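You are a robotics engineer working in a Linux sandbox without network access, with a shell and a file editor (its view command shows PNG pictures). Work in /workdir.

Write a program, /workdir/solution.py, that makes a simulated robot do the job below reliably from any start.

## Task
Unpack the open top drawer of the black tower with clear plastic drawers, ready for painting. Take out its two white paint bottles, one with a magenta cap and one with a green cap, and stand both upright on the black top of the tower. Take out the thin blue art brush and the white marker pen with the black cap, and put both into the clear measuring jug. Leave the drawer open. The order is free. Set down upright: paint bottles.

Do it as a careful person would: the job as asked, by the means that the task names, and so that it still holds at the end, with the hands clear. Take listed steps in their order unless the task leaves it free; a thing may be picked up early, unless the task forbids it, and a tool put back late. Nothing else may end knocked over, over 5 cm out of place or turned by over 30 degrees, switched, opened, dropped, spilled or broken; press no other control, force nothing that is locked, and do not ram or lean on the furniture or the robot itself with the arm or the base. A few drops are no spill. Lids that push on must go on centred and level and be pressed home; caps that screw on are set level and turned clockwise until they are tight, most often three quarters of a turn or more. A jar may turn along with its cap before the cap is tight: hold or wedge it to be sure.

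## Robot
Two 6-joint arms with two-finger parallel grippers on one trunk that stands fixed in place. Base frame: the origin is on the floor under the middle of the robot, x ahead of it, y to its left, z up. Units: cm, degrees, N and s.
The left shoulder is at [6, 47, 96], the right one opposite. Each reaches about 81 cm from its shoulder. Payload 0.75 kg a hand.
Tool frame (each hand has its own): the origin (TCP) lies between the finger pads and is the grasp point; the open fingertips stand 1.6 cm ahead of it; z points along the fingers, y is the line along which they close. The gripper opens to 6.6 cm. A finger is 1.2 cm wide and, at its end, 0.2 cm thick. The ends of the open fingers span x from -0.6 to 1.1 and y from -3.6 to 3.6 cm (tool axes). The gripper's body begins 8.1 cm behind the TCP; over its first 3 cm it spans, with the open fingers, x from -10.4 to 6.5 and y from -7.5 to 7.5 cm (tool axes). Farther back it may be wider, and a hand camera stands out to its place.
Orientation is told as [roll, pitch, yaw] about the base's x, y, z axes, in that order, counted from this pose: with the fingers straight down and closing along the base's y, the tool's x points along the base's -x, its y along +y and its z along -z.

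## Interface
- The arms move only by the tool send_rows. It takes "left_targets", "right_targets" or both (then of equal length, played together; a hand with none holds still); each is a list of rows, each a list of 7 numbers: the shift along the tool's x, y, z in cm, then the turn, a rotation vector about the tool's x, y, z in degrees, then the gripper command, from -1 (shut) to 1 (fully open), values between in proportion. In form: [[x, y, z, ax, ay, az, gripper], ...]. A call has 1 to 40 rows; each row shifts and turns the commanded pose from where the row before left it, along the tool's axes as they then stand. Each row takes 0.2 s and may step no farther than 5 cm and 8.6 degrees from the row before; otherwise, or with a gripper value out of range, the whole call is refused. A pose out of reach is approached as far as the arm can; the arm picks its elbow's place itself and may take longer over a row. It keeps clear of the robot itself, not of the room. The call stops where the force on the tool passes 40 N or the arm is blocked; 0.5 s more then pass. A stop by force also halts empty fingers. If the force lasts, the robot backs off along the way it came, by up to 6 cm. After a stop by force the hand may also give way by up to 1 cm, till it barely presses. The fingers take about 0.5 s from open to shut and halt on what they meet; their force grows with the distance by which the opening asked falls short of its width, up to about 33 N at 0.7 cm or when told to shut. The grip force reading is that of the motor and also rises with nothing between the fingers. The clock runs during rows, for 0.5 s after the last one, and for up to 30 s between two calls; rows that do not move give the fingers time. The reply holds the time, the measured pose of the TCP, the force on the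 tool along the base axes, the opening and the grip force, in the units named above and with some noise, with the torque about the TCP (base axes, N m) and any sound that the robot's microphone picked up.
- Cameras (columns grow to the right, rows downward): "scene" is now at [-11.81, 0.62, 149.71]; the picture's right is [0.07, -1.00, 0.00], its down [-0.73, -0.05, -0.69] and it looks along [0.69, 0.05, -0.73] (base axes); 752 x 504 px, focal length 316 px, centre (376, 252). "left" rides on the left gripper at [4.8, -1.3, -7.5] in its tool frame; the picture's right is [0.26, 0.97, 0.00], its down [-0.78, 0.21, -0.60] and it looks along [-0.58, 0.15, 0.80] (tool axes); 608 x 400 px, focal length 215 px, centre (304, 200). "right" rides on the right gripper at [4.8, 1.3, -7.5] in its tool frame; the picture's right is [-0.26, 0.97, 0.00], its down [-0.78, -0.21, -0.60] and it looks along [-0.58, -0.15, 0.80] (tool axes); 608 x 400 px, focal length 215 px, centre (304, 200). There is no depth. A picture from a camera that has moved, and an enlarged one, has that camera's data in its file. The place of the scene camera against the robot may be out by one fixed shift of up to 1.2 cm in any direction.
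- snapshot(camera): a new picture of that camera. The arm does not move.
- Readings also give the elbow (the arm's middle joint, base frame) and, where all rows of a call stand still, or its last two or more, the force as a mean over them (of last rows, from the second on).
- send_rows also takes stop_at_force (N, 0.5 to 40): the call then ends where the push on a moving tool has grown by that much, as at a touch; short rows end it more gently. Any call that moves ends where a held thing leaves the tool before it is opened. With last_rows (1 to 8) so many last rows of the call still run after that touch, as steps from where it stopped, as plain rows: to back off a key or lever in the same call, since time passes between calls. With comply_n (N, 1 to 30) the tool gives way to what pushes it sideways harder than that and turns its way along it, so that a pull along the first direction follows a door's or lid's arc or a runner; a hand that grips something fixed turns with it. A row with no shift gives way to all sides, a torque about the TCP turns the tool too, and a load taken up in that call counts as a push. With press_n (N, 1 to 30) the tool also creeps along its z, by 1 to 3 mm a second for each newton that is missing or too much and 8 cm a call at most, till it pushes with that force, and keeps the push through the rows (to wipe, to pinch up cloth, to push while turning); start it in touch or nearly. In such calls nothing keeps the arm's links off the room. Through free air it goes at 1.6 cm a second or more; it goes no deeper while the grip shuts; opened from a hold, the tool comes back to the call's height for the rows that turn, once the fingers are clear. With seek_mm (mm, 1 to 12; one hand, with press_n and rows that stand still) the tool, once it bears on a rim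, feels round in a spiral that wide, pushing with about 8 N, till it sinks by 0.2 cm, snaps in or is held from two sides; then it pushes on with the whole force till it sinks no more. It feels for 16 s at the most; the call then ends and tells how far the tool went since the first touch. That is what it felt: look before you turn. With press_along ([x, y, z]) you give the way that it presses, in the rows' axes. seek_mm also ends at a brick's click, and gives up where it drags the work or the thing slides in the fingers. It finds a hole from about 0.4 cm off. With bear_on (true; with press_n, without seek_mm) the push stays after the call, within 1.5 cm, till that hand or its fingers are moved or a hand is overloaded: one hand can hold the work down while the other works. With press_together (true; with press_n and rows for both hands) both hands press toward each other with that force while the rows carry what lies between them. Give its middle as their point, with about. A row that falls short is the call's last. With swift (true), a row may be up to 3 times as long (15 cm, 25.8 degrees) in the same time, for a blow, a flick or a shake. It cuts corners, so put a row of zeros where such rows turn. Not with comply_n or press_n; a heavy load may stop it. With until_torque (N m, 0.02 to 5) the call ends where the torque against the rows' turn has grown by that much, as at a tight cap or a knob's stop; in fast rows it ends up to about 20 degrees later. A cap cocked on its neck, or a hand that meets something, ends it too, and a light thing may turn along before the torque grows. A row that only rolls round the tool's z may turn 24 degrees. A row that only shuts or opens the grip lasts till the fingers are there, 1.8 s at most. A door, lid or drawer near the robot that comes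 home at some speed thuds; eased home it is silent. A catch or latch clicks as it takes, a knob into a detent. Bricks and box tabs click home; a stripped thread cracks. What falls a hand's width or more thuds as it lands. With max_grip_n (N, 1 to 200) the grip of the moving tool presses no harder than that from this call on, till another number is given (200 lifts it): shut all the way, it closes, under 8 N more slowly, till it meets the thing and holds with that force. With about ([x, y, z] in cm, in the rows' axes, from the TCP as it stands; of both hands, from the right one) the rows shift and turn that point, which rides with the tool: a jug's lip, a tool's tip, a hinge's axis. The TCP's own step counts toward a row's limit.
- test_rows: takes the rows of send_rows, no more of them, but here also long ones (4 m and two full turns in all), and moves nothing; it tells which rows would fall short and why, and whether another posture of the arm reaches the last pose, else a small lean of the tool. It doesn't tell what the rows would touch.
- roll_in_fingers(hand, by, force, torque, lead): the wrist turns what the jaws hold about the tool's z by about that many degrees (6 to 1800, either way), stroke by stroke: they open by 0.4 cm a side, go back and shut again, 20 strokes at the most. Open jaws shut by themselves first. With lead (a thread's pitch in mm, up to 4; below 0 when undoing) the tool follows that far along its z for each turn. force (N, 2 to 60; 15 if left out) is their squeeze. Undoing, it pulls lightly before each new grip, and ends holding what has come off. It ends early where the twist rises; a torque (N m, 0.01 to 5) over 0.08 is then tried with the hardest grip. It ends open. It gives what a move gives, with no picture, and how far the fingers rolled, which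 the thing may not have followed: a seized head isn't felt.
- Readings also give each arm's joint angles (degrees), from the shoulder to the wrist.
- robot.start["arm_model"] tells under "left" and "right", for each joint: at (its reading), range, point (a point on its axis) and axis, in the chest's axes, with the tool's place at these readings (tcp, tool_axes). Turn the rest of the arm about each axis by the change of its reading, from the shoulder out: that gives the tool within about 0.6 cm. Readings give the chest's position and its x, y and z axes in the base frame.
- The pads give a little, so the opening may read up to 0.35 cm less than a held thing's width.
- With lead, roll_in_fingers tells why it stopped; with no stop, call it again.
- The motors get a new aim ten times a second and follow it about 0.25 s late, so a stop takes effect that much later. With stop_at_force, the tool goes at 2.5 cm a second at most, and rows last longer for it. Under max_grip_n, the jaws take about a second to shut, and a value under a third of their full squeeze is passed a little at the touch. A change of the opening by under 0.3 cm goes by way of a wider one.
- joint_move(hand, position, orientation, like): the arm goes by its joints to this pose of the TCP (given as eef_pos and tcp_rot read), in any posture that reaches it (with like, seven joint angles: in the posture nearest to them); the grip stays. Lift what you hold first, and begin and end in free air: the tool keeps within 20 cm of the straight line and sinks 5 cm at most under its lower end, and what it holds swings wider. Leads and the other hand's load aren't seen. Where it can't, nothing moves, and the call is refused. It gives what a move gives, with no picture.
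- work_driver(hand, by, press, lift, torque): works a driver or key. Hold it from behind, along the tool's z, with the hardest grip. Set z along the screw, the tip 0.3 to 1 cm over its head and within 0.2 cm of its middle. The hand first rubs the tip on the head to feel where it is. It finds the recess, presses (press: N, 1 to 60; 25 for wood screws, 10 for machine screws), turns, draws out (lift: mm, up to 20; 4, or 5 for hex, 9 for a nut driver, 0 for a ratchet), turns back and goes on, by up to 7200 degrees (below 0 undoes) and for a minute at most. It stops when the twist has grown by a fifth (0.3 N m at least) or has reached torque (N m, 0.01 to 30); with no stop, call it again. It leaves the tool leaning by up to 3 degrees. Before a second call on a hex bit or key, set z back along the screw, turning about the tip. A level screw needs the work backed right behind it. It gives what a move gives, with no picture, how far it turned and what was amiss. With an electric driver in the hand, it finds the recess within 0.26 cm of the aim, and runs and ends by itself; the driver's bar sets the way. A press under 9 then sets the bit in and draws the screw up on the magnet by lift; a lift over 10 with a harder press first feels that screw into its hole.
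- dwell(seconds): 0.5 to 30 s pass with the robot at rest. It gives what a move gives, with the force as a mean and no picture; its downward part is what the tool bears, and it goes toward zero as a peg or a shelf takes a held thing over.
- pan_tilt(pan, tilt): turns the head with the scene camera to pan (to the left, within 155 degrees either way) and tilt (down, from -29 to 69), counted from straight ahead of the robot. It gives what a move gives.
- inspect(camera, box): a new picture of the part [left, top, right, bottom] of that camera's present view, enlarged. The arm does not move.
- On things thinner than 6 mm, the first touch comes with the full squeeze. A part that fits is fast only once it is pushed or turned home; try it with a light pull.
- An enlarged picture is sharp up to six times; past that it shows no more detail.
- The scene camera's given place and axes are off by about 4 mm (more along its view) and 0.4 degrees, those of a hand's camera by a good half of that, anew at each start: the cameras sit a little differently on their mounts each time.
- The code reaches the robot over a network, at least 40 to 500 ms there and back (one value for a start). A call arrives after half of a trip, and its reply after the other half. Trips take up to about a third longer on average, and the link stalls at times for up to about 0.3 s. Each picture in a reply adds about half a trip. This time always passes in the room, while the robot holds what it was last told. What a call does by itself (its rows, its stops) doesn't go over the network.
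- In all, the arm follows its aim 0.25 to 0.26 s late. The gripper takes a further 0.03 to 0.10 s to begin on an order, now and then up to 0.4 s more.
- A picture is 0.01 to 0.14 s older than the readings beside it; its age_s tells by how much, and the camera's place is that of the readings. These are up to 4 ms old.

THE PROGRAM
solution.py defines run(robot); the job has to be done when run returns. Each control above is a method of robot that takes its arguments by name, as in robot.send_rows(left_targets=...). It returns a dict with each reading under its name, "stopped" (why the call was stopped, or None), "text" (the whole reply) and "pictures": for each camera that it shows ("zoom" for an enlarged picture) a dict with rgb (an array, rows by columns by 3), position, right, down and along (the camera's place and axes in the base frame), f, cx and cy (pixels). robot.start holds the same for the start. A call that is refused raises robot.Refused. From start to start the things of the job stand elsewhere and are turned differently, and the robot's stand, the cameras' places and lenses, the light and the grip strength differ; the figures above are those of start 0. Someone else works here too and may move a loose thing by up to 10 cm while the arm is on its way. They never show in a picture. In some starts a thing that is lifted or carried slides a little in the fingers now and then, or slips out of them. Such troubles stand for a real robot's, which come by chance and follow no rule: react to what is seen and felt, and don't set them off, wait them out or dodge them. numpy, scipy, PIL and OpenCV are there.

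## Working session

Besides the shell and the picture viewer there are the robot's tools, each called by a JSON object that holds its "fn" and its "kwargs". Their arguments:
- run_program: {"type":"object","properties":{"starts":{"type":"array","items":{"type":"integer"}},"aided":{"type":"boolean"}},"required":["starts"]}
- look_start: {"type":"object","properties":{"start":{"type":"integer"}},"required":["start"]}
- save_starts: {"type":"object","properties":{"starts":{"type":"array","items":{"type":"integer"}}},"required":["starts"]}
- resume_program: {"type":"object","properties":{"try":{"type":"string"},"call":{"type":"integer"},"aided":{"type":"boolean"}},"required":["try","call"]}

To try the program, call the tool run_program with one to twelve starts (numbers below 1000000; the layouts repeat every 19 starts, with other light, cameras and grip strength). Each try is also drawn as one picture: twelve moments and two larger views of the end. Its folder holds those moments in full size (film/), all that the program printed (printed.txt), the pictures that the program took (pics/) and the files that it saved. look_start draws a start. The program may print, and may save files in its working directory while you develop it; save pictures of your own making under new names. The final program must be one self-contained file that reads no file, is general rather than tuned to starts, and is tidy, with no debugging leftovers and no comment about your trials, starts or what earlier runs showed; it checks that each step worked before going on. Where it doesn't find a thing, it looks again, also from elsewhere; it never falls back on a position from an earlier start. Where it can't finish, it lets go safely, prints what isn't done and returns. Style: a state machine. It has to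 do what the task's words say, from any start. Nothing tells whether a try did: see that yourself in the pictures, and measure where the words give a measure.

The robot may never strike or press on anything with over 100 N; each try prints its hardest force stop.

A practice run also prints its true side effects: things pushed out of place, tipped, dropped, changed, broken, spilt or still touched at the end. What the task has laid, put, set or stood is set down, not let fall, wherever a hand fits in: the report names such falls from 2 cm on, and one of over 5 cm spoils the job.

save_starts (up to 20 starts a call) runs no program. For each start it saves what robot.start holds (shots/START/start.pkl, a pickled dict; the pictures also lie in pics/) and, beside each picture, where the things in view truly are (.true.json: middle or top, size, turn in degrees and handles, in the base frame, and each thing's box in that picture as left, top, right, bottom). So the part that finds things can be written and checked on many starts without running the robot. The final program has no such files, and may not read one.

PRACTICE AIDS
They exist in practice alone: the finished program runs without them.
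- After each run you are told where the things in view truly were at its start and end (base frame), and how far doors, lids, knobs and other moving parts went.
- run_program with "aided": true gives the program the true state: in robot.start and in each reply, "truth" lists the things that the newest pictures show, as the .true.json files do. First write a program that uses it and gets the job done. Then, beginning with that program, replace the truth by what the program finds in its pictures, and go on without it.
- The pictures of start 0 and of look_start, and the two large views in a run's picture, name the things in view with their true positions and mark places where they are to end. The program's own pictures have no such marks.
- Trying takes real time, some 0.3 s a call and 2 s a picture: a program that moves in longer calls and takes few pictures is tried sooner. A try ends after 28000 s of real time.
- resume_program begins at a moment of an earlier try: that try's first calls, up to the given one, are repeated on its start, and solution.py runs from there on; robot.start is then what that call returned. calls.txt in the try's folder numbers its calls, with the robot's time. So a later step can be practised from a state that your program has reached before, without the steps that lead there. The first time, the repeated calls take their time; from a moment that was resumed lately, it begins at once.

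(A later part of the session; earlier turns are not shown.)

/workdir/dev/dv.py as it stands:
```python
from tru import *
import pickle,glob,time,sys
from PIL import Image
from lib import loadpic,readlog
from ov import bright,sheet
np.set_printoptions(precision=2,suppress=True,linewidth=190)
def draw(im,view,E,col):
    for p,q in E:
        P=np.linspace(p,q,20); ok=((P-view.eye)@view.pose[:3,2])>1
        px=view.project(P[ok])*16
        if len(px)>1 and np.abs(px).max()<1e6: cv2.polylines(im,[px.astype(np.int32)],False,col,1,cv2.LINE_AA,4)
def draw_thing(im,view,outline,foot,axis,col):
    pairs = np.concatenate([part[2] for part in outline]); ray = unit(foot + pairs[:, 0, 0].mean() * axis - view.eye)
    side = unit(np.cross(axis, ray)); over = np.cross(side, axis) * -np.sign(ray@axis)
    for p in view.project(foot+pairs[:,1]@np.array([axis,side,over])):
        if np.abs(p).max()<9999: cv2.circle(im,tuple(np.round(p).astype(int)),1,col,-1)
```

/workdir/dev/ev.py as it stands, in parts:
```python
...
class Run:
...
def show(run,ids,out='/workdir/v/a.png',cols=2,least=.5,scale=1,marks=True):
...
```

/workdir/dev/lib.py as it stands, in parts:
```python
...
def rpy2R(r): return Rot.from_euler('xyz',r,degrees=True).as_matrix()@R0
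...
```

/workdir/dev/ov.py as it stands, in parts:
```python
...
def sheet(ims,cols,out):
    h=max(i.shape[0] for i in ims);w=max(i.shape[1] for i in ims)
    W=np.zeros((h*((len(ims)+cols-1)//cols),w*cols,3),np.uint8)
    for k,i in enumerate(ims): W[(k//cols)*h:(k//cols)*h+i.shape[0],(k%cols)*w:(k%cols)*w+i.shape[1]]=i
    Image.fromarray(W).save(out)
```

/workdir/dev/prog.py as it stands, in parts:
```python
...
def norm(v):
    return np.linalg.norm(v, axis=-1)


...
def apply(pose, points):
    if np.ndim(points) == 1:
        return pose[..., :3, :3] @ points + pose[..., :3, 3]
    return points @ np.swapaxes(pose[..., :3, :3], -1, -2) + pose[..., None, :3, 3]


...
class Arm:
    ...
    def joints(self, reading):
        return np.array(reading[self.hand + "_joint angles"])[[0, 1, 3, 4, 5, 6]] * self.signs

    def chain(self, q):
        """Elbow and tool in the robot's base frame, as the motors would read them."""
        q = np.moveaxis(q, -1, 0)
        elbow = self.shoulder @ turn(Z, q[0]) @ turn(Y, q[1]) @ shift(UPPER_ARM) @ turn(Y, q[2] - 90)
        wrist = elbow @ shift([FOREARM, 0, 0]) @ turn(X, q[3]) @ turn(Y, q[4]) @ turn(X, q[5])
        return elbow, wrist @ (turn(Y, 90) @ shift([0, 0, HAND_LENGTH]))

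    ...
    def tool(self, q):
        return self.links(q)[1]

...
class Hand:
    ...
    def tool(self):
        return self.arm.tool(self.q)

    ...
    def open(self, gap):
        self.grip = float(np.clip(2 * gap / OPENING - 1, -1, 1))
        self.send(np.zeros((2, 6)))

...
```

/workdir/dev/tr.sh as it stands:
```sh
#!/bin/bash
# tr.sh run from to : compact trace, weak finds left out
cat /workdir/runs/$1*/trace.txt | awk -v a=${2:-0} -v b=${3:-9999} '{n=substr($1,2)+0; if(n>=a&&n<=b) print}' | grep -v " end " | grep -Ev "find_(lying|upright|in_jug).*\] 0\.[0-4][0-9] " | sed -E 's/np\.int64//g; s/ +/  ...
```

```bash
cd /workdir; dev/tr.sh 009_start3 30 50| grep -v "find_lying \(mag\|gre\)" | head -30; echo; dev/tr.sh 009_start4 | grep -v "find_lying \(mag\|gre\)" | grep -B12 -A3 PRINT | head -120
```

```text
[32] == survey magenta
[35] calibrate 26.8 [-0.04 -0.01 0.18 0.09 0.38 0.08]
[36] find_jug jug [10, 11] 0.93 [10.95 0.19 88.] [(86)]
[36] find_upright magenta 88.0 [10, 11] 0.97 [13.96 -11.72 88.] 
[36] find_upright green p 66.5 [10, 11] 0.81 [42.55 -11.34 66.5] 
[36] find_lying marker 66.5 [10, 11] 0.90 [38.63 0.14 67.45] [-0.04 1. 0.]
[36] find_lying art bru 66.5 [10, 11] 0.96 [31.39 1.38 66.95] [-0.84 -0.54 0.]
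[36] == approach green
[36] best_grasp [1. 14.3 39. 0.97 -0.84 2.77] cost 3.2
[38] == take_aim green
[39] calibrate 6.6 [0.29 -0.46 -0.28 1.05 0.45 -0.37]
[39] find_near green p [12] 0.56 [43.22 -11.93 66.5] 
[39] PRINT take_aim: the thing is not where it was
[39] == recover green
[39] == survey green
[42] calibrate 26.3 [0.02 -0.25 0.18 0.23 0.18 0.37]
[43] find_jug jug [13, 14] 0.90 [10.96 0.22 88.] [(86)]
[43] find_upright magenta 88.0 [13, 14] 0.93 [13.96 -11.71 88.] 
[43] find_upright green p 66.5 [13, 14] 0.85 [42.69 -11.32 66.5] 
[43] find_lying marker 66.5 [13, 14] 0.88 [38.71 0.17 67.45] [-0.04 1. 0.]
[43] find_lying art bru 66.5 [13, 14] 0.95 [31.34 1.33 66.95] [-0.85 -0.53 0.]
[43] == approach green
[43] best_grasp [1. 14.3 39. 0.71 -0.84 2.6] cost 3.3
[45] == take_aim green
[46] calibrate 5.9 [0.03 0.05 -0.11 0.07 -0.08 -0.12]
[46] find_near green p [15] 0.59 [43.5 -11.79 66.5] 
[46] PRINT take_aim: the thing is not where it was
[46] == recover green
[46] == survey green
[49] calibrate 25.8 [-0.06 -0.08 0.19 0.53 0.1 -0.1]

[1] == survey None
[3] calibrate 27.1 [-0.37 -0.17 -0.59 0.51 -1.89 -0.67]
[4] find_jug jug [1, 2] 0.87 [13.58 -9.67 88.] [(86)]
[4] find_upright magenta 66.5 [1, 2] 0.68 [43.92 14.45 66.5] 
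[4] find_upright green p 66.5 [1, 2] 0.88 [23.5 -11.26 66.5] 
[4] find_lying marker 66.5 [1, 2] 0.71 [38.58 0.12 67.45] [-0.05 1. 0.]
[4] find_lying art bru 66.5 [1, 2] 0.96 [12.8 5.69 66.95] [0.97 -0.24 0.]
[4] == approach magenta
[4] best_grasp [1. 14.3 39. 0.71 0.77 1.24] cost 7.1
[6] == take_aim magenta
[7] calibrate 6.4 [-0.16 -0.1 0.01 -0.33 0.46 0.09]
[7] find_near magenta [3] 0.58 [44.23 14.92 66.5] 
[7] PRINT take_aim: the thing is not where it was
[7] == recover magenta
[7] == survey magenta
[10] calibrate 27.4 [0. 0.19 0.05 -0.45 0.19 -0.17]
[11] find_jug jug [4, 5] 0.88 [13.6 -9.61 88.] [(86)]
[11] find_upright magenta 66.5 [4, 5] 0.71 [43.92 14.45 66.5] 
[11] find_upright green p 66.5 [4, 5] 0.89 [23.34 -11.6 66.5] 
[11] find_lying marker 66.5 [4, 5] 0.75 [38.55 0.34 67.45] [-0.04 1. 0.]
[11] find_lying art bru 66.5 [4, 5] 0.95 [12.83 5.65 66.95] [0.97 -0.24 0.]
[11] == approach magenta
[11] best_grasp [1. 14.3 47. 0.3 0.78 1.33] cost 6.9
[13] == take_aim magenta
[14] calibrate 6.2 [-0.05 0.02 0.01 0.2 0.17 -0.08]
[14] find_near magenta [6] 0.63 [43.65 13.96 66.5] 
[14] PRINT take_aim: the thing is not where it was
[14] == recover magenta
[14] == survey magenta
[17] calibrate 27.1 [-0. -0.02 0.01 0.07 0. 0.15]
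--
[25] best_put [0.58 0.58 10.44 -0.01 0.18 1.32] cost 0.2
[26] == check_load magenta
[27] calibrate 4.8 [0.07 -0.02 -0.03 -0.11 0.01 0.14]
[28] find_jug jug [10, 11] 0.46 [-9.37 -12.31 88.] [(258), (68)]
[28] find_held magenta [10, 11] 0.80 [26.45 10.44 87.45] [-0.22 0.15 0.97]
[28] == carry magenta
[28] best_put [0.57 0.57 14.43 0.4 -0.83 1.43] cost 0.2
[29] == check_load magenta
[30] calibrate 5.6 [0.16 -0.12 0.02 0.21 0.43 -0.04]
[31] find_jug jug [12, 13] 0.68 [13.68 -9.46 88.] [(86)]
[31] find_held magenta [12, 13] 0.73 [10.03 9.48 91.63] [-0.03 0. 1.]
[31] == set_down magenta
[35] PRINT set_down: stopped in row 3 (left hand): the force on the tool passed its limit at 40 N (the readings are from after the stop); the commande
[35] == recover magenta
[35] == carry magenta
[35] best_put [0.58 0.58 13. -0.19 -0.99 1.72] cost 0.2
--
[111] find_upright green p 88.0 [26, 27] 0.86 [14.28 14.2 88.] 
[111] find_upright magenta 88.0 [26, 27] 0.85 [9.37 9.43 88.] 
[111] find_held marker [26, 27] 0.82 [23.22 -2.42 100.94] [0.33 0.71 -0.63]
[111] == carry marker pen
[111] best_put [-0.46 0.11 18.57 -0.18 -0.24 1.6] cost 6.5
[112] == check_load marker pen
[113] calibrate 9.2 [0.02 -0.06 -0. 0.03 -0.18 0.05]
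[114] find_jug jug [28, 29] 0.75 [13.62 -9.49 88.] [(80)]
[114] find_upright green p 88.0 [28, 29] 0.86 [14.26 14.15 88.] 
[114] find_upright magenta 88.0 [28, 29] 0.79 [9.58 9.62 88.] 
[114] find_held marker [28, 29] 0.68 [10.15 -11.4 107.07] [0.13 0.18 -0.97]
[114] == set_down marker pen
[115] PRINT set_down: stopped in row 6 (left hand): the force on the tool passed its limit at 40 N (the readings are from after the stop); the command
[115] == recover marker pen
[115] == carry marker pen
[115] best_put [-0.28 0.32 20.54 -0.27 -0.34 1.72] cost 6.1
[116] == check_load marker pen
[117] calibrate 9.2 [0.02 -0.01 0.01 -0.02 -0.07 -0.01]
[118] find_jug jug [30, 31] 0.72 [13.73 -9.35 88.] [(80)]
[118] find_upright green p 88.0 [30, 31] 0.86 [14.19 14.1 88.] 
[118] find_upright magenta 88.0 [30, 31] 0.80 [9.57 9.61 88.] 
[118] find_held marker [30, 31] 0.65 [11. -10.84 106.63] [0.13 0.18 -0.98]
[118] == carry marker pen
[118] best_put [-0.2 -0.32 -18.94 -0.33 0.13 1.99] cost 6.6
[119] PRINT carry: stopped in row 3 (left hand): the force on the tool passed its limit at 40 N (the readings are from after the stop); the commanded 
[119] == recover marker pen
[119] == carry marker pen
[119] best_put [-0.21 0.01 -15.22 -0.32 -0.01 2.34] cost 6.8
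--
[194] find_upright magenta 88.0 [46, 47] 0.79 [9.61 9.66 88.] 
[194] find_held art bru [46, 47] 0.71 [14.79 -8.94 92.81] [-0.15 -0.11 0.98]
[194] == set_down art brush
[201] == survey art brush
[204] calibrate 21.8 [-0.05 0. -0.02 -0.01 -0.02 -0.16]
[205] find_jug jug [48, 49] 0.88 [13.57 -9.66 88.] [(80)]
[205] find_upright magenta 88.0 [48, 49] 0.91 [9.39 9.47 88.] 
[205] find_upright green p 88.0 [48, 49] 0.90 [14.66 14.49 88.] 
[205] find_lying marker 88.0 [48, 49] 0.64 [-5.58 -7.37 88.95] [-0.94 -0.33 0.]
[205] find_in_jug marker [48, 49] 0.71 [8.74 -11.14 100.8] [0.25 0.09 -0.96]
[205] find_lying art bru 88.0 [48, 49] 0.51 [0.06 -28.4 88.45] [0.66 0.75 0.]
[205] find_in_jug art bru [48, 49] 0.65 [17.88 -1.39 109.46] [-0.19 -0.49 -0.85]
[205] PRINT All four things are in their places.
```

```bash
cd /workdir/dev; cat > lg.py <<'EOF'
from ev import *
R=Run(sys.argv[1]); a,b=int(sys.argv[2]),int(sys.argv[3]); h='right' if R.start%19==1 else 'left'; arm=Arm(h,R.B)
for n,name,k,r in R.log:
    if a<=n<=b and name=='send_rows':
        rows=np.array(k[h+'_targets']); q=arm.joints(r); t=arm.tool(q); w=arm.chain(q)[1]; reach=norm(w[:3,3]-20*w[:3,2]-arm.shoulder[:3,3])
        print(n,'t%.0f'%r['time_s'],len(rows),'g%.2f'%rows[-1,6],'tcp',t[:3,3].round(2),'q',q.round(1),'reach %.1f'%reach,'F',np.array(r[h+'_force']),'w',r[h+'_grip_width'],(r['stopped'] or '')[:20],*[l for l in r['text'].split('\n') if 'sound' in l or 'heard' in l])
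EOF
python3 lg.py 009_start2 70 97; python3 lg.py 009_start4 29 38;  python3 lg.py 009_start4 109 125
```

```text
70 t204 27 g-1.00 tcp [ 23.47 -12.66 103.47] q [-33.1  28.2  61.3  27.8  68.7 -49.9] reach 54.9 F [ 2.2 -3.3 -8.9] w 2.8 
73 t211 16 g-1.00 tcp [ 14.54 -15.47 106.47] q [-19.   44.4  31.1 -21.9  65.7  27.9] reach 59.7 F [-29.    9.2 -11.7] w 2.8 
76 t215 8 g-1.00 tcp [ 14.41 -15.56 104.58] q [-19.1  44.   35.2 -22.   62.8  28.6] reach 59.3 F [-27.6   9.8 -10.9] w 2.8 stopped in row 6 (le
77 t218 4 g-1.00 tcp [ 14.35 -15.58 104.43] q [-20.1  41.2  41.  -19.1  57.3  24.3] reach 58.6 F [28.5 -8.9  2.7] w 2.8 
80 t222 5 g-1.00 tcp [ 14.47 -15.31 106.58] q [-21.5  42.9  32.8 -13.1  63.8  14.7] reach 59.5 F [-30.8  12.5 -13.6] w 2.8 
83 t226 4 g-1.00 tcp [ 14.16 -15.26 105.12] q [-21.6  42.8  35.8 -13.6  61.1  15.3] reach 59.2 F [ 26.8 -10.9   6.4] w 2.8 
84 t228 7 g-1.00 tcp [ 14.3  -15.55 102.24] q [-21.4  42.1  42.2 -14.   56.5  17.4] reach 58.4 F [ 36.3 -14.1   3.9] w 2.8 
85 t230 2 g-1.00 tcp [ 14.35 -15.37 103.19] q [-21.4  41.3  42.2 -14.5  56.6  17.4] reach 58.4 F [ 8.  -4.9 -6.7] w 2.83 
86 t231 1 g-1.00 tcp [ 14.38 -15.35 103.23] q [-21.4  41.2  42.3 -14.5  56.6  17.4] reach 58.4 F [ 30.9 -12.8   3.6] w 2.83 
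87 t232 1 g-1.00 tcp [ 14.38 -15.36 102.97] q [-21.4  41.1  43.  -14.6  56.   17.5] reach 58.3 F [ 33.7 -13.2   4.1] w 2.83 
88 t233 1 g-1.00 tcp [ 14.4  -15.35 102.62] q [-21.4  41.   43.8 -14.7  55.4  17.8] reach 58.2 F [ 34.3 -13.4   4.3] w 2.83 
89 t234 1 g-1.00 tcp [ 14.39 -15.37 102.47] q [-21.4  41.   44.1 -14.7  55.1  17.8] reach 58.1 F [ 35.  -12.5   4.2] w 2.83 
90 t235 1 g-1.00 tcp [ 14.41 -15.39 102.3 ] q [-21.4  40.9  44.6 -14.7  54.7  17.9] reach 58.0 F [ 33.3 -13.5   2.9] w 2.83 
91 t236 1 g-1.00 tcp [ 14.35 -15.4  102.36] q [-21.4  40.8  44.8 -14.8  54.3  17.9] reach 58.0 F [ 33.3 -11.6   3.8] w 2.83 
92 t238 1 g-1.00 tcp [ 14.38 -15.38 101.92] q [-21.5  40.8  45.5 -14.5  53.8  17.9] reach 57.9 F [ 33.5 -11.5   3.4] w 2.83 
93 t239 1 g-1.00 tcp [ 14.38 -15.38 102.02] q [-21.5  40.5  46.  -14.6  53.3  18. ] reach 57.8 F [19.4 -8.  -0.3] w 2.83 
94 t240 1 g-1.00 tcp [ 14.38 -15.38 101.94] q [-21.5  40.3  46.6 -14.7  52.7  18.4] reach 57.7 F [ 31.9 -13.    4. ] w 2.83 
95 t241 1 g-1.00 tcp [ 14.4  -15.35 101.87] q [-21.5  40.3  46.7 -14.8  52.7  18.4] reach 57.7 F [17.4 -7.5 -2.4] w 2.83 
96 t242 2 g0.65 tcp [ 14.4  -15.26 102.36] q [-21.5  39.9  46.7 -15.1  52.7  18.4] reach 57.7 F [ 26.  -11.4   3.5] w 5.4 
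97 t244 2 g0.65 tcp [ 14.42 -15.22 102.41] q [-21.5  39.8  46.8 -15.2  52.7  18.4] reach 57.7 F [25.  -9.2  2.9] w 5.4 
29 t89 17 g-1.00 tcp [  9.45   8.9  105.62] q [-50.2  43.1  35.7  16.4  58.6 -20.9] reach 59.2 F [-21.6  28.1 -13.8] w 2.93 
32 t92 4 g-1.00 tcp [  8.86   8.85 104.39] q [-50.2  42.9  39.2  17.7  54.  -22.8] reach 58.8 F [ 24.5 -29.2   5.4] w 2.93 
33 t92 2 g-1.00 tcp [  9.04   8.54 104.25] q [-49.9  42.9  39.1  17.3  54.8 -22.9] reach 58.8 F [ -1.4   0.5 -11.9] w 2.93 
34 t94 2 g-1.00 tcp [  9.03   8.38 104.86] q [-49.8  42.5  39.   17.5  54.6 -22.6] reach 58.8 F [ 4.3 -4.6 -8.6] w 2.93 
35 t95 6 g-1.00 tcp [  8.92   8.57 104.88] q [-50.1  42.3  39.7  18.4  53.6 -23.4] reach 58.7 F [-1.5  3.3 -3.2] w 2.93 stopped in row 3 (le
36 t97 2 g-1.00 tcp [  9.08   8.62 104.94] q [-49.6  42.4  38.8  15.7  54.8 -20.4] reach 58.8 F [-16.   19.5 -13.1] w 2.93 
109 t217 15 g-1.00 tcp [24.08 -1.41 99.93] q [-35.2  31.4  56.4  -0.6  82.8 132.2] reach 55.9 F [-0.8  0.8 -7. ] w 1.72 
112 t222 15 g-1.00 tcp [ 10.92 -11.14 105.28] q [-33.   46.1  31.3  15.3  58.5 155.1] reach 59.7 F [-15.    9.6  -3.3] w 1.72 
115 t226 13 g-1.00 tcp [ 10.9  -11.1  104.19] q [-33.2  45.4  34.7  16.4  56.2 154.5] reach 59.3 F [-20.8  13.7  -9.6] w 1.72 stopped in row 6 (le
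116 t227 3 g-1.00 tcp [ 11.47 -10.7  104.37] q [-33.4  45.7  32.7  15.6  60.1 154.4] reach 59.5 F [-19.   13.9 -10.1] w 1.72 
119 t231 40 g-1.00 tcp [ 12.04 -10.87 106.47] q [-32.9  43.4  33.4  14.5  60.2 152.7] reach 59.5 F [-12.    8.5  -2.8] w 1.72 stopped in row 3 (le
120 t240 40 g-1.00 tcp [ 14.59  -6.23 108.18] q [-30.4  39.   34.5  -7.5  69.9 -43.8] reach 59.3 F [-1.1  1.7 -9.3] w 1.72 
121 t246 24 g-1.00 tcp [ 11.03  -9.44 104.92] q [ -26.6   45.7   32.   -16.    60.1 -155.8] reach 59.6 F [-10.    5.4  -0.5] w 1.72 
124 t257 40 g-1.00 tcp [36.78 -4.02 86.34] q [-21.5  32.6  84.2 -16.2  82.3   2.9] reach 48.7 F [ 2.8 -1.2  5.5] w 1.72 
125 t263 26 g-1.00 tcp [38.34  1.69 72.11] q [-24.5  47.1  92.9 -26.8  64.4 124.8] reach 45.8 F [ 5.2 -2.9  3.1] w 1.72 
```

```bash
cd /workdir/dev; python3 - <<'EOF'
from ev import *
ims=[]
for run,n in (('009_start2',10),('009_start3',12),('009_start4',3),('009_start4',10),('009_start4',28),('009_start4',29)):
    show(run,[n]); ims.append(np.array(Image.open('/workdir/v/a.png'))[:,:752])
sheet([i[:, :i.shape[1]//2] if i.shape[1]>800 else i for i in ims],2,'/workdir/v/a.png')
EOF
```

```text
(no output)
```

View /workdir/v/a.png

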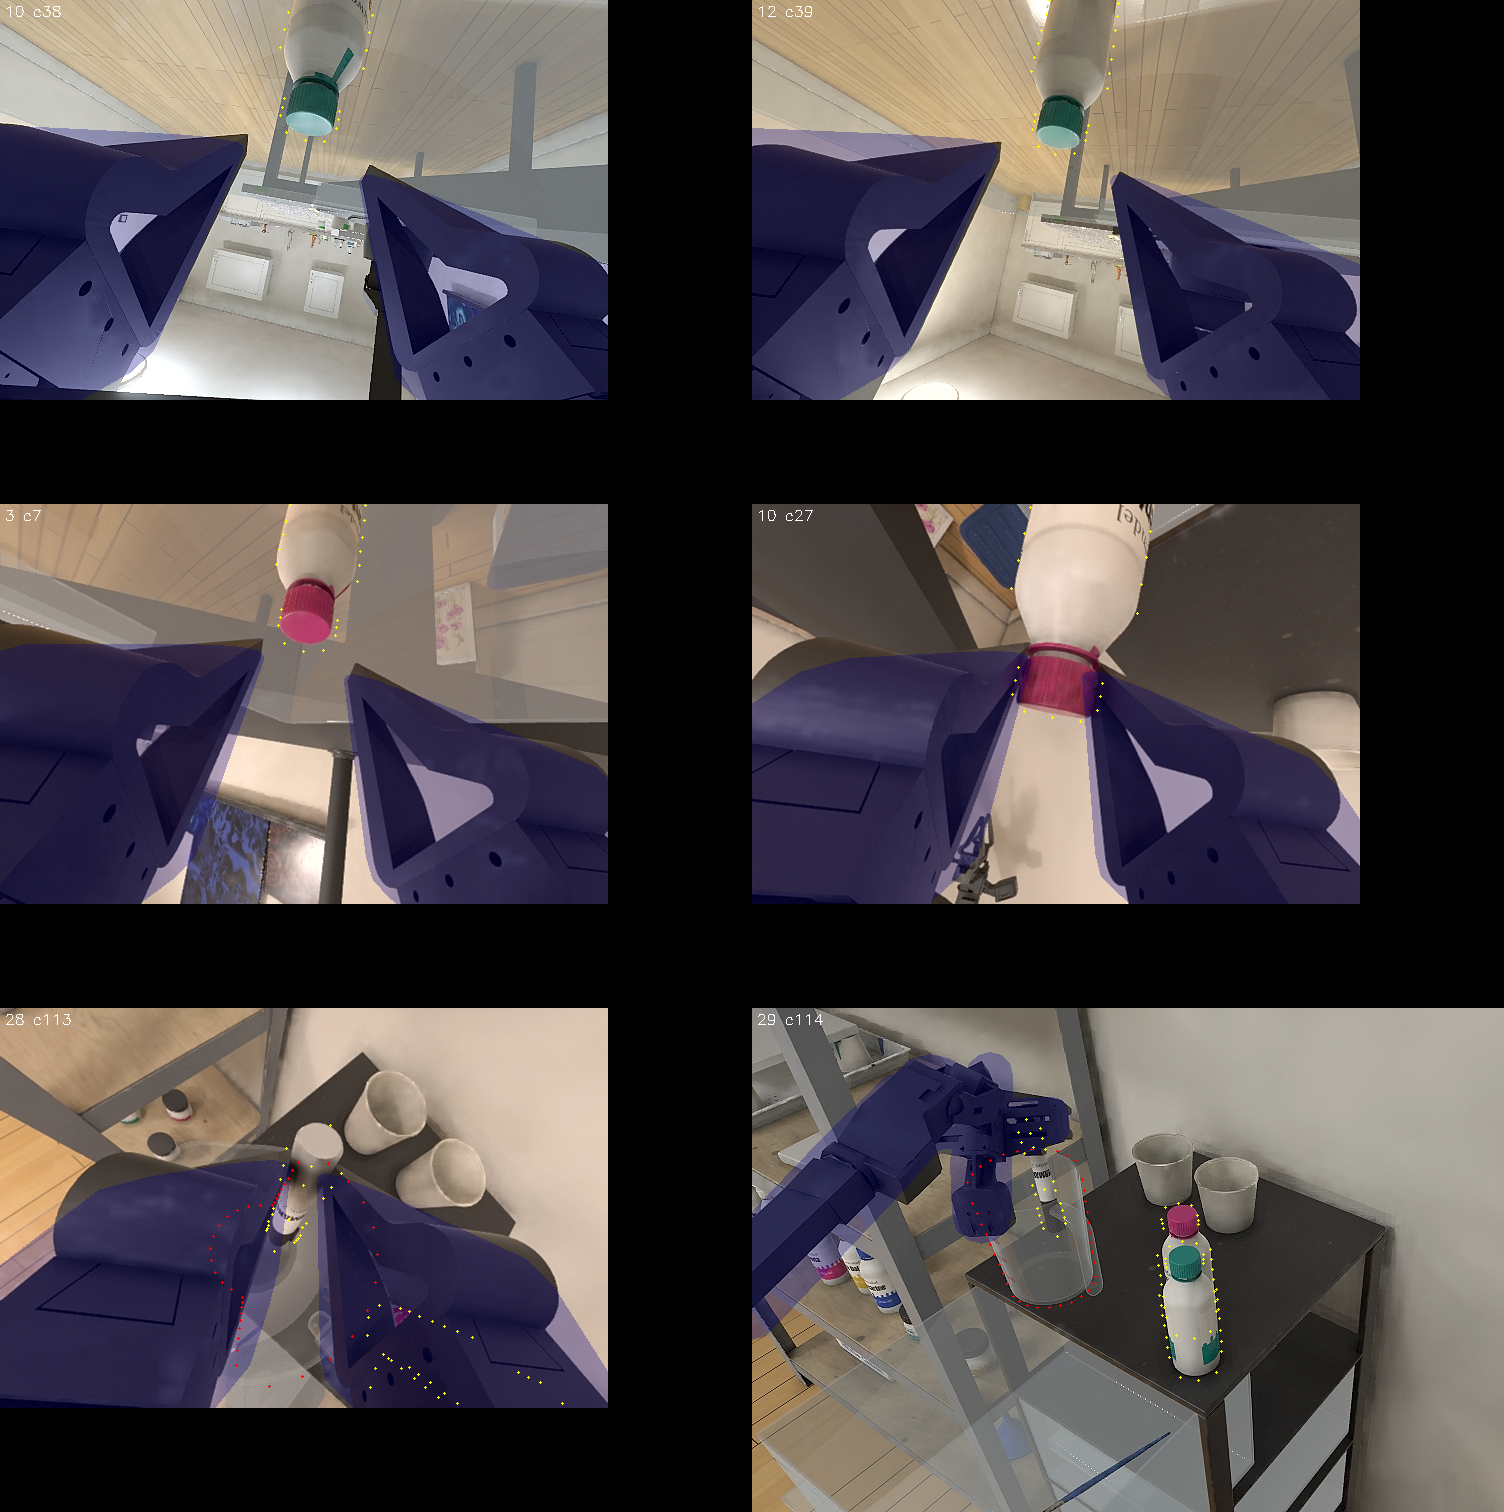

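```bash
cd /workdir/dev; cat > t_force.py <<'EOF'
from ev import *
D=[]
for run in sorted(glob.glob('/workdir/runs/*/events.pkl')):
    R=Run(run.split('/')[-2]); h='right' if R.start%19==1 else 'left'; arm=Arm(h,R.B)
    for n,name,k,r in R.log:
        if name=='send_rows':
            q=arm.joints(r); w=arm.chain(q)[1]; reach=norm(w[:3,3]-20*w[:3,2]-arm.shoulder[:3,3])
            J=np.array([np.r_[(arm.chain(q+d)[1][:3,3]-w[:3,3])/100,np.radians(Rotation.from_matrix(arm.chain(q+d)[1][:3,:3]@w[:3,:3].T).as_rotvec(degrees=True))] for d in .01*np.eye(6)])/np.radians(.01)
            tau=J@np.r_[r[h+'_force'],r[h+'_ft_torque']]
            D.append([reach,norm(np.array(r[h+'_force'])),R.start,*tau,q[4],norm(w[:3,3]-np.array(r[h+'_eef_pos']))])
D=np.array(D)
for a in (40,46,50,52,54,55,56,57,58,59):
    m=(D[:,0]>=a)&(D[:,0]<a+(1 if a>=54 else 2 if a>=50 else 5)); print(a,m.sum(),np.percentile(D[m,1],[50,90,100]) if m.any() else '')
for s in np.unique(D[:,2]):
    m=D[:,2]==s; print(s,np.percentile(D[m,3:9],10,axis=0),np.percentile(D[m,3:9],90,axis=0))
print(np.percentile(D[:,-1],[50,90,100]))
R=Run('009_start2')
for n,name,k,r in R.log:
    if name=='send_rows' and (22<=n<=30 or 83<=n<=97): print(n,np.array(k['left_targets'])[:,:3].sum(0).round(2),r['left_eef_pos'],r['left_joint angles'],r['left_force'])
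EOF
python3 t_force.py
```

```text
40 70 [12.67 19.15 22.47]
46 175 [13.66 19.77 31.55]
50 54 [ 9.58 19.19 22.54]
52 75 [13.25 20.54 24.99]
54 21 [16.69 25.29 26.15]
55 34 [ 8.91 26.79 31.72]
56 28 [17.34 28.71 34.07]
57 61 [20.81 34.68 36.91]
58 59 [29.98 37.14 39.14]
59 45 [27.16 36.14 39.31]
0.0 [-1.47 -2.54 -4.5  -0.44 -5.01 -0.06] [1.55 4.07 3.28 0.39 2.61 0.06]
1.0 [-1.23 -2.37 -3.57 -0.43 -2.83 -0.07] [1.27 2.36 4.61 0.47 3.41 0.06]
2.0 [-1.26 -2.85 -5.01 -0.48 -4.77 -0.05] [1.76 4.15 4.13 0.45 2.4  0.08]
3.0 [-0.62 -6.75 -5.29 -0.45 -4.56 -0.06] [2.69 3.47 3.52 0.27 2.64 0.08]
4.0 [-1.4  -4.45 -5.41 -0.43 -5.2  -0.07] [1.6  3.89 4.31 0.5  3.43 0.07]
[0.05 0.08 0.12]
22 [ 0.23  0.07 -0.11] [66.37, 11.09, 104.74] [23.0, 43.9, 0.0, 43.9, 42.0, 45.0, -47.8] [-27.8, 11.4, -8.1]
23 [-0.01 -0.11 -0.36] [66.34, 11.01, 103.42] [23.0, 43.8, 0.0, 46.8, 44.6, 42.9, -51.2] [19.9, -7.9, 1.5]
24 [0.58 0.13 0.16] [66.4, 11.24, 102.26] [23.0, 43.7, 0.0, 48.8, 44.8, 41.4, -51.9] [24.5, -8.5, -0.1]
25 [-0.55 -0.14 -0.34] [66.24, 11.19, 102.41] [23.0, 43.7, 0.0, 48.3, 44.4, 42.2, -52.0] [-4.8, 0.8, -10.2]
26 [ 0.17 -0.    0.1 ] [66.25, 11.23, 102.47] [23.0, 43.7, 0.0, 48.3, 44.4, 42.3, -52.1] [12.8, -5.8, -3.2]
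27 [ 0.17 -0.    0.1 ] [66.27, 11.23, 102.52] [23.0, 43.6, 0.0, 48.3, 44.5, 42.2, -52.2] [19.4, -7.3, -1.8]
28 [-0.26  0.   -0.15] [66.27, 11.18, 102.55] [23.0, 43.6, 0.0, 48.3, 44.6, 42.1, -52.3] [5.5, -2.2, -5.4]
29 [0. 0. 0.] [66.25, 11.16, 102.73] [23.0, 43.6, 0.0, 48.2, 44.7, 42.3, -52.3] [-1.9, -0.8, -5.9]
30 [0. 0. 0.] [66.26, 11.15, 102.81] [23.0, 43.5, 0.0, 48.1, 44.7, 42.3, -52.3] [-0.4, -2.4, -6.3]
83 [-0.31 -0.11 -0.53] [66.79, 18.56, 105.18] [21.6, 42.8, 0.0, 35.8, 13.6, 61.1, -15.3] [26.8, -10.9, 6.4]
84 [1.43 0.3  1.3 ] [66.84, 18.79, 102.29] [21.4, 42.1, 0.0, 42.2, 14.0, 56.5, -17.4] [36.3, -14.1, 3.9]
85 [-0.57 -0.16 -0.76] [66.68, 18.75, 103.18] [21.4, 41.3, 0.0, 42.2, 14.5, 56.6, -17.4] [8.0, -4.9, -6.7]
86 [0.14 0.   0.15] [66.73, 18.74, 103.26] [21.4, 41.2, 0.0, 42.3, 14.5, 56.6, -17.4] [30.9, -12.8, 3.6]
87 [0.14 0.   0.15] [66.69, 18.76, 102.98] [21.4, 41.1, 0.0, 43.0, 14.6, 56.0, -17.5] [33.7, -13.2, 4.1]
88 [0.14 0.   0.15] [66.67, 18.75, 102.63] [21.4, 41.0, 0.0, 43.8, 14.7, 55.4, -17.8] [34.3, -13.4, 4.3]
89 [0.14 0.   0.15] [66.67, 18.76, 102.53] [21.4, 41.0, 0.0, 44.1, 14.7, 55.1, -17.8] [35.0, -12.5, 4.2]
90 [0.14 0.   0.15] [66.69, 18.78, 102.36] [21.4, 40.9, 0.0, 44.6, 14.7, 54.7, -17.9] [33.3, -13.5, 2.9]
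91 [0.14 0.   0.15] [66.73, 18.77, 102.31] [21.4, 40.8, 0.0, 44.8, 14.8, 54.3, -17.9] [33.3, -11.6, 3.8]
92 [0.14 0.   0.15] [66.7, 18.72, 101.99] [21.5, 40.8, 0.0, 45.5, 14.5, 53.8, -17.9] [33.5, -11.5, 3.4]
93 [0.14 0.   0.15] [66.68, 18.73, 101.98] [21.5, 40.5, 0.0, 46.0, 14.6, 53.3, -18.0] [19.4, -8.0, -0.3]
94 [0.14 0.   0.15] [66.69, 18.71, 101.97] [21.5, 40.3, 0.0, 46.6, 14.7, 52.7, -18.4] [31.9, -13.0, 4.0]
95 [-0.21 -0.   -0.22] [66.67, 18.72, 101.98] [21.5, 40.3, 0.0, 46.7, 14.8, 52.7, -18.4] [17.4, -7.5, -2.4]
96 [0. 0. 0.] [66.58, 18.66, 102.47] [21.5, 39.9, 0.0, 46.7, 15.1, 52.7, -18.4] [26.0, -11.4, 3.5]
97 [0. 0. 0.] [66.57, 18.68, 102.5] [21.5, 39.8, 0.0, 46.8, 15.2, 52.7, -18.4] [25.0, -9.2, 2.9]
```

```bash
cd /workdir; cp solution.py dev/sol_wrap.py; cat > solution.py <<'EOF'
import sys
sys.path.insert(0,'/workdir/dev')
import numpy as np
from lib import rpy2R
def run(robot):
    r=robot.start; print(r['left_eef_pos'],r['left_joint angles'],r['time_s'],r['left_grip_width'])
    g=-1 if 2<r['left_grip_width']<3 else 2*r['left_grip_width']/6.6-1
    for k,n in enumerate((3,3,8,8)):
        R=rpy2R(r['left_tcp_rot'])
        r=robot.send_rows(left_targets=[[0,0,0,0,0,0,g]]*n,press_n=2,press_along=[float(x) for x in -R[2]])
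        print(r['left_eef_pos'],r['left_tcp_rot'],r['left_joint angles'],r['left_force'],r['time_s'],r['stopped']); print('   ',r['text'][:420].replace('\n',' | '))
    for gg in (g,.65,.65):
        r=robot.send_rows(left_targets=[[0,0,0,0,0,0,gg]]*2)
        print(r['left_eef_pos'],r['left_joint angles'],r['left_force'],r['time_s'])
    robot.snapshot(camera='left')
EOF
sed -n 20,24p runs/009_start2/calls.txt; dev/tr.sh 009_start2 100 125 | grep -v find_ | head; python3 dev/lg.py 009_start2 103 116
```

```text
20 56.2 s snapshot
21 56.8 s inspect
22 59.1 s send_rows
23 61.1 s send_rows
24 62.6 s send_rows
[101] calibrate 25.0 [-0.03 0.16 -0.02 -0.2 -0.3 0.09]
[102] == approach marker pen
[102] best_grasp [0. 11.4 55. 0.93 -0.43 3.4] cost 6.0
[104] == take_aim marker pen
[105] calibrate 13.4 [0.12 -0.03 -0.05 0.01 0.16 0.13]
[105] == take marker pen
[112] touch True from 69.17 to 69.14 tips 67.01
[116] touch True from 68.93 to 68.91 tips 67.05
[119] == carry marker pen
[119] best_put [-0.02 0.25 -25.5 -0.33 0.09 1.07] cost 3.5
103 t260 2 g0.61 tcp [ 41.15 -13.53 105.76] q [ -3.8  15.9  72.8 -23.7  99.4  54.4] reach 52.0 F [3.2 0.  2.4] w 5.31 
104 t264 15 g0.61 tcp [37.74 -1.4  73.93] q [-19.1  49.   86.6 -28.7  73.5 124.4] reach 47.9 F [ 2.7 -0.3  4.2] w 5.31 
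106 t267 6 g0.61 tcp [37.79  0.85 71.13] q [-21.5  52.   87.8 -30.8  69.5 125.5] reach 47.6 F [ 3.2 -0.8  4.8] w 5.31 
107 t269 5 g0.61 tcp [37.96  2.07 69.29] q [-22.7  54.1  88.4 -32.3  67.  126.6] reach 47.4 F [3.3 0.3 7.7] w 5.27 
108 t270 2 g0.61 tcp [37.96  2.04 69.22] q [-22.5  54.1  88.7 -32.8  66.6 127.3] reach 47.3 F [14.2 -2.4  9.4] w 5.25 
109 t272 2 g0.61 tcp [37.99  2.05 69.24] q [-22.6  53.8  89.1 -32.7  66.1 127.1] reach 47.1 F [ 3.5  1.4 12. ] w 5.31 
110 t273 1 g0.61 tcp [37.99  2.05 69.24] q [-22.6  53.8  89.1 -32.7  66.1 127. ] reach 47.1 F [ 3.2  2.3 14.1] w 5.27 
111 t274 1 g0.61 tcp [37.98  2.01 69.21] q [-22.6  53.8  89.1 -32.6  66.  127. ] reach 47.1 F [ 6.2  2.4 16.9] w 5.26 
112 t275 1 g0.61 tcp [37.97  2.08 69.21] q [-22.7  53.8  89.1 -32.6  66.  127. ] reach 47.1 F [ 8.6 -0.6 13.6] w 5.26 
113 t277 2 g-0.21 tcp [38.15  2.14 69.  ] q [-22.8  53.9  89.4 -32.4  65.6 126.8] reach 47.0 F [ 9.9 -2.   9.4] w 2.57 
114 t278 1 g-0.21 tcp [38.15  2.14 69.  ] q [-22.8  53.9  89.4 -32.4  65.6 126.8] reach 47.0 F [ 4.3  1.2 12.2] w 2.52 
115 t279 1 g-0.21 tcp [38.13  2.12 68.98] q [-22.8  53.9  89.4 -32.4  65.5 126.8] reach 47.0 F [ 1.   1.5 15.5] w 2.54 
116 t280 1 g-0.21 tcp [38.13  2.12 68.98] q [-22.8  53.9  89.4 -32.4  65.5 126.8] reach 47.0 F [ 5.3  1.8 11.7] w 2.53 
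```

{"fn": "resume_program", "kwargs": {"try": "runs/009_start2", "call": 22, "aided": true}}

```text
start 2: the program ran to its end; ended at 71 s after 8 calls; force stops 0; side effects: none; picture: runs/010_start2/film.png
truly, at the start (base frame, cm): magenta paint bottle middle [42.9, 5.9, 73.9], turned -29.0 degrees; plastic drawer tower top top [66.0, -2.3, 88.0], turned -135.0 degrees; sea green paint bottle middle [42.4, 35.3, 73.9], turned 2.0 degrees; art brush middle [54.0, 14.2, 67.0], turned 108.0 degrees; measuring jug middle [50.4, 0.2, 95.2], turned -121.0 degrees; marker pen middle [34.7, 20.5, 67.5], turned 135.0 degrees; lid middle [42.4, 35.3, 80.8], turned 2.0 degrees
truly, at the end (base frame, cm): magenta paint bottle middle [66.1, 11.1, 95.4], turned -17.0 degrees; plastic drawer tower top top [66.0, -2.3, 88.0], turned -135.0 degrees; sea green paint bottle middle [42.4, 35.3, 73.9], turned 2.0 degrees; art brush middle [54.0, 14.2, 67.0], turned 108.0 degrees; measuring jug middle [50.4, 0.2, 95.2], turned -121.0 degrees; marker pen middle [34.7, 20.5, 67.5], turned 135.0 degrees; lid middle [66.1, 11.1, 102.2], turned -17.0 degrees; spare paper cup middle [79.2, -1.4, 91.6], turned 135.0 degrees; spare paper cup middle [71.4, -9.2, 91.6], turned -85.0 degrees; tower's top drawer middle [45.6, 18.0, 72.9], slid to 28.0 (shut 0.0, open 30.4); lid middle [42.4, 35.3, 80.8], turned 2.0 degrees
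truly, parts that move: tower's top drawer slides from 0 (shut) to 304 (open) mm: 280 at the start, 280 to 280 on the way, 280 at the end; tower's second drawer slides from 0 (shut) to 304 (open) mm: 0 at the start, 0 to 0 on the way, 0 at the end
6] [-3.8, -60.2, -51.7] [23.0, 44.0, 0.0, 44.5, 42.5, 44.5, -49.0] [3.7, -2.1, 4.3] 58.5 None
    time_s: 58.5 | left_eef_pos: [66.38, 11.05, 104.36] | left_tcp_rot: [-3.8, -60.2, -51.7] | left_force: [3.7, -2.1, 4.3] | left_mean force: [-6.71, 3.08, -0.08] | left_ft_torque: [0.22, 0.25, -0.29] | left_grip_width: 2.73 | left_grasp_force: 33.1 | left_joint angles: [23.0, 44.0, 0.0, 44.5, 42.5, 44.5, -49.0] | left_elbow: [29.06, 37.0, 113.78] | right_eef_pos: [30.01, -47.05, 115.86] | right_tcp_rot: [-0.2, 0.5, -0.2] | right_force: [-0.7,
[66.41, 11.04, 103.62] [-3.8, -60.3, -51.7] [23.0, 44.0, 0.0, 45.9, 43.6, 43.3, -50.5] [4.2, -1.1, 3.8] 60.2 None
    time_s: 60.2 | left_eef_pos: [66.41, 11.04, 103.62] | left_tcp_rot: [-3.8, -60.3, -51.7] | left_force: [4.2, -1.1, 3.8] | left_mean force: [4.26, -0.98, 3.99] | left_ft_torque: [0.26, 0.27, -0.3] | left_grip_width: 2.73 | left_grasp_force: 33.2 | left_joint angles: [23.0, 44.0, 0.0, 45.9, 43.6, 43.3, -50.5] | left_elbow: [29.06, 37.0, 113.78] | right_eef_pos: [30.01, -47.05, 115.86] | right_tcp_rot: [-0.2, 0.5, -0.2] | right_force: [0.8, 0.
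[66.51, 10.95, 102.08] [-3.9, -61.1, -51.4] [23.1, 44.1, 0.0, 49.2, 47.2, 40.3, -54.7] [12.9, -4.4, 8.8] 62.7 None
    time_s: 62.7 | left_eef_pos: [66.51, 10.95, 102.08] | left_tcp_rot: [-3.9, -61.1, -51.4] | left_force: [12.9, -4.4, 8.8] | left_mean force: [5.58, -1.37, 5.13] | left_ft_torque: [0.31, 0.28, -0.31] | left_grip_width: 2.73 | left_grasp_force: 33.6 | left_joint angles: [23.1, 44.1, 0.0, 49.2, 47.2, 40.3, -54.7] | left_elbow: [29.15, 37.22, 113.64] | right_eef_pos: [30.02, -47.05, 115.85] | right_tcp_rot: [-0.2, 0.5, -0.2] | right_force: [-1.1
[66.55, 10.92, 102.07] [-4.1, -61.5, -51.2] [23.0, 44.0, 0.0, 49.5, 47.8, 39.9, -55.2] [-1.6, 1.4, 3.2] 65.3 None
    time_s: 65.3 | left_eef_pos: [66.55, 10.92, 102.07] | left_tcp_rot: [-4.1, -61.5, -51.2] | left_force: [-1.6, 1.4, 3.2] | left_mean force: [5.1, -1.23, 5.68] | left_ft_torque: [-0.08, -0.06, 0.0] | left_grip_width: 2.73 | left_grasp_force: 33.8 | left_joint angles: [23.0, 44.0, 0.0, 49.5, 47.8, 39.9, -55.2] | left_elbow: [29.15, 37.22, 113.64] | right_eef_pos: [30.02, -47.05, 115.85] | right_tcp_rot: [-0.2, 0.5, -0.2] | right_force: [0.2, 0
[66.56, 10.93, 102.08] [23.1, 44.0, 0.0, 49.4, 47.7, 39.9, -55.0] [-0.8, -0.5, 5.0] 66.6
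[66.57, 10.96, 102.03] [23.1, 44.0, 0.0, 49.4, 47.3, 39.9, -54.8] [-4.9, 1.9, -2.3] 68.6
[66.57, 10.96, 102.04] [23.1, 44.0, 0.0, 49.4, 47.3, 40.0, -54.8] [-4.5, 1.0, -1.3] 69.9
```

```bash
cd /workdir/dev; cp sol_wrap.py ../solution.py; cat > t_fol.py <<'EOF'
from ev import *
D=[];E=[]
for run in sys.argv[1:]:
  for p in sorted(glob.glob(f'/workdir/runs/{run}*/events.pkl')):
    R=Run(p.split('/')[-2]); h='right' if R.start%19==1 else 'left'; arm=Arm(h,R.B); lead=np.zeros(6); last=0
    for e in R.ev:
        if e[1]=='follow':
            n,_,a,b,q,l,heavy,m=e
            D.append(np.c_[b-a,q-b,lead,l,[heavy]*6,[m]*6]); lead=l
            E.append([norm((b-a)*JOINT_LEVER),*(arm.tool(q)[:3,3]-arm.tool(b)[:3,3]),heavy])
D=np.array(D);E=np.array(E)
for j in range(6):
    d=D[:,j]; s=''
    for nm,m in (('same+',(d[:,3]==d[:,2])&(d[:,0]>.06)),('flip+',(d[:,3]!=d[:,2])&(d[:,0]>.06)),('same-',(d[:,3]==d[:,2])&(d[:,0]<-.06)),('flip-',(d[:,3]!=d[:,2])&(d[:,0]<-.06))):
        for sz,k in (('s',np.abs(d[:,0])<1),('L',np.abs(d[:,0])>=1)):
            if (m&k).sum()>2: s+=' %s%s %5.2f±%.2f(%d)'%(nm,sz,d[m&k,1].mean(),d[m&k,1].std(),(m&k).sum())
    print(j,s)
for a,b in ((0,1.2),(1.2,4),(4,10),(10,999)):
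    for hv in (0,1):
        m=(E[:,0]>=a)&(E[:,0]<b)&(E[:,4]==hv); print(a,b,hv,m.sum(),E[m,1:4].mean(0),E[m,1:4].std(0),np.percentile(norm(E[m,1:4]),[50,90,100]))
EOF
python3 t_fol.py 008 009; python3 - <<'EOF'
from ev import *
for run in ('009_start1','009_start2','009_start3','009_start4','008_start0'):
    R=Run(run); seen=set()
    for n,_,_,r in R.log:
        for t in r.get('truth') or []:
            if 'cup' in t['name']:
                k=tuple(apply(R.B,np.array(t['centre'])).round(0))
                if k not in seen: seen.add(k); print(run,n,apply(R.B,np.array(t['centre'])),t['size'],t['tilt'])
EOF
```

```text
0  same+s -0.01±0.13(27) same+L  0.10±0.25(39) flip+s -0.05±0.14(24) flip+L -0.06±0.99(45) same-s  0.06±0.14(42) same-L -0.03±0.29(51) flip-s  0.07±0.17(21) flip-L  0.07±0.49(44)
1  same+s -0.03±0.24(25) same+L -0.01±0.26(59) flip+s -0.21±0.23(8) flip+L  0.03±0.47(58) same-s  0.00±0.18(34) same-L -0.16±0.59(62) flip-s  0.30±0.20(18) flip-L  0.43±1.03(67)
2  same+s -0.03±0.31(28) same+L  0.02±0.42(83) flip+s -0.37±0.39(10) flip+L -0.61±1.62(64) same-s -0.06±0.25(20) same-L -0.42±1.15(52) flip-s  0.42±0.36(20) flip-L  0.34±0.61(54)
3  same+s  0.06±0.27(21) same+L -0.05±0.46(45) flip+s  0.20±0.30(31) flip+L -0.09±1.15(52) same-s -0.07±0.25(27) same-L  0.01±0.56(48) flip-s -0.14±0.25(31) flip-L  0.44±3.65(66)
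4  same+s  0.11±0.24(12) same+L -0.09±0.45(47) flip+s  0.07±0.24(27) flip+L  0.07±0.39(66) same-s -0.10±0.34(30) same-L  0.11±0.56(65) flip-s -0.07±0.24(14) flip-L  0.22±1.02(71)
5  same+s -0.00±0.33(37) same+L -0.15±0.48(128) same-s -0.03±0.37(56) same-L  3.19±29.74(104)
0 1.2 0 51 [-0.   -0.01 -0.01] [0.13 0.13 0.28] [0.23 0.51 1.01]
0 1.2 1 20 [ 0.02 -0.02 -0.11] [0.07 0.1  0.35] [0.25 0.57 0.86]
1.2 4 0 54 [ 0.01  0.03 -0.15] [0.23 0.19 0.43] [0.3  0.83 1.81]
1.2 4 1 24 [ 0.02  0.06 -0.12] [0.15 0.16 0.69] [0.58 0.98 1.89]
4 10 0 53 [-0.02  0.03 -0.17] [0.18 0.16 0.35] [0.37 0.67 1.28]
4 10 1 10 [-0.01 -0.07 -0.52] [0.12 0.16 0.66] [0.91 1.08 1.34]
10 999 0 112 [ 0.02 -0.06  0.2 ] [0.22 0.34 0.89] [0.36 0.77 9.16]
10 999 1 19 [ 0.02 -0.    0.04] [0.17 0.23 0.55] [0.53 0.95 1.07]
009_start1 6 [-8.7  1.  91.6] [8.1, 8.1, 7.2] 0
009_start1 6 [ -8.7 -10.   91.6] [8.1, 8.1, 7.2] 0
009_start1 49 [-10.5   6.6  92.2] [8.1, 8.1, 7.2] 69
009_start1 53 [-10.5   6.5  92.3] [8.1, 8.1, 7.2] 69
009_start1 55 [-10.2   5.4  91.6] [8.1, 8.1, 7.2] 84
009_start1 90 [-10.    4.5  91.6] [8.1, 8.1, 7.2] 84
009_start2 6 [-8.7   1.06 91.6 ] [8.1, 8.1, 7.2] 0
009_start2 6 [-8.7  -9.97 91.6 ] [8.1, 8.1, 7.2] 0
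009_start3 6 [-8.7   1.06 91.6 ] [8.1, 8.1, 7.2] 0
009_start3 6 [-8.7  -9.97 91.6 ] [8.1, 8.1, 7.2] 0
009_start4 26 [-8.7   1.06 91.6 ] [8.1, 8.1, 7.2] 0
009_start4 26 [-8.7  -9.97 91.6 ] [8.1, 8.1, 7.2] 0
008_start0 6 [-8.7   1.06 91.6 ] [8.1, 8.1, 7.2] 0
008_start0 6 [-8.7  -9.97 91.6 ] [8.1, 8.1, 7.2] 0
```

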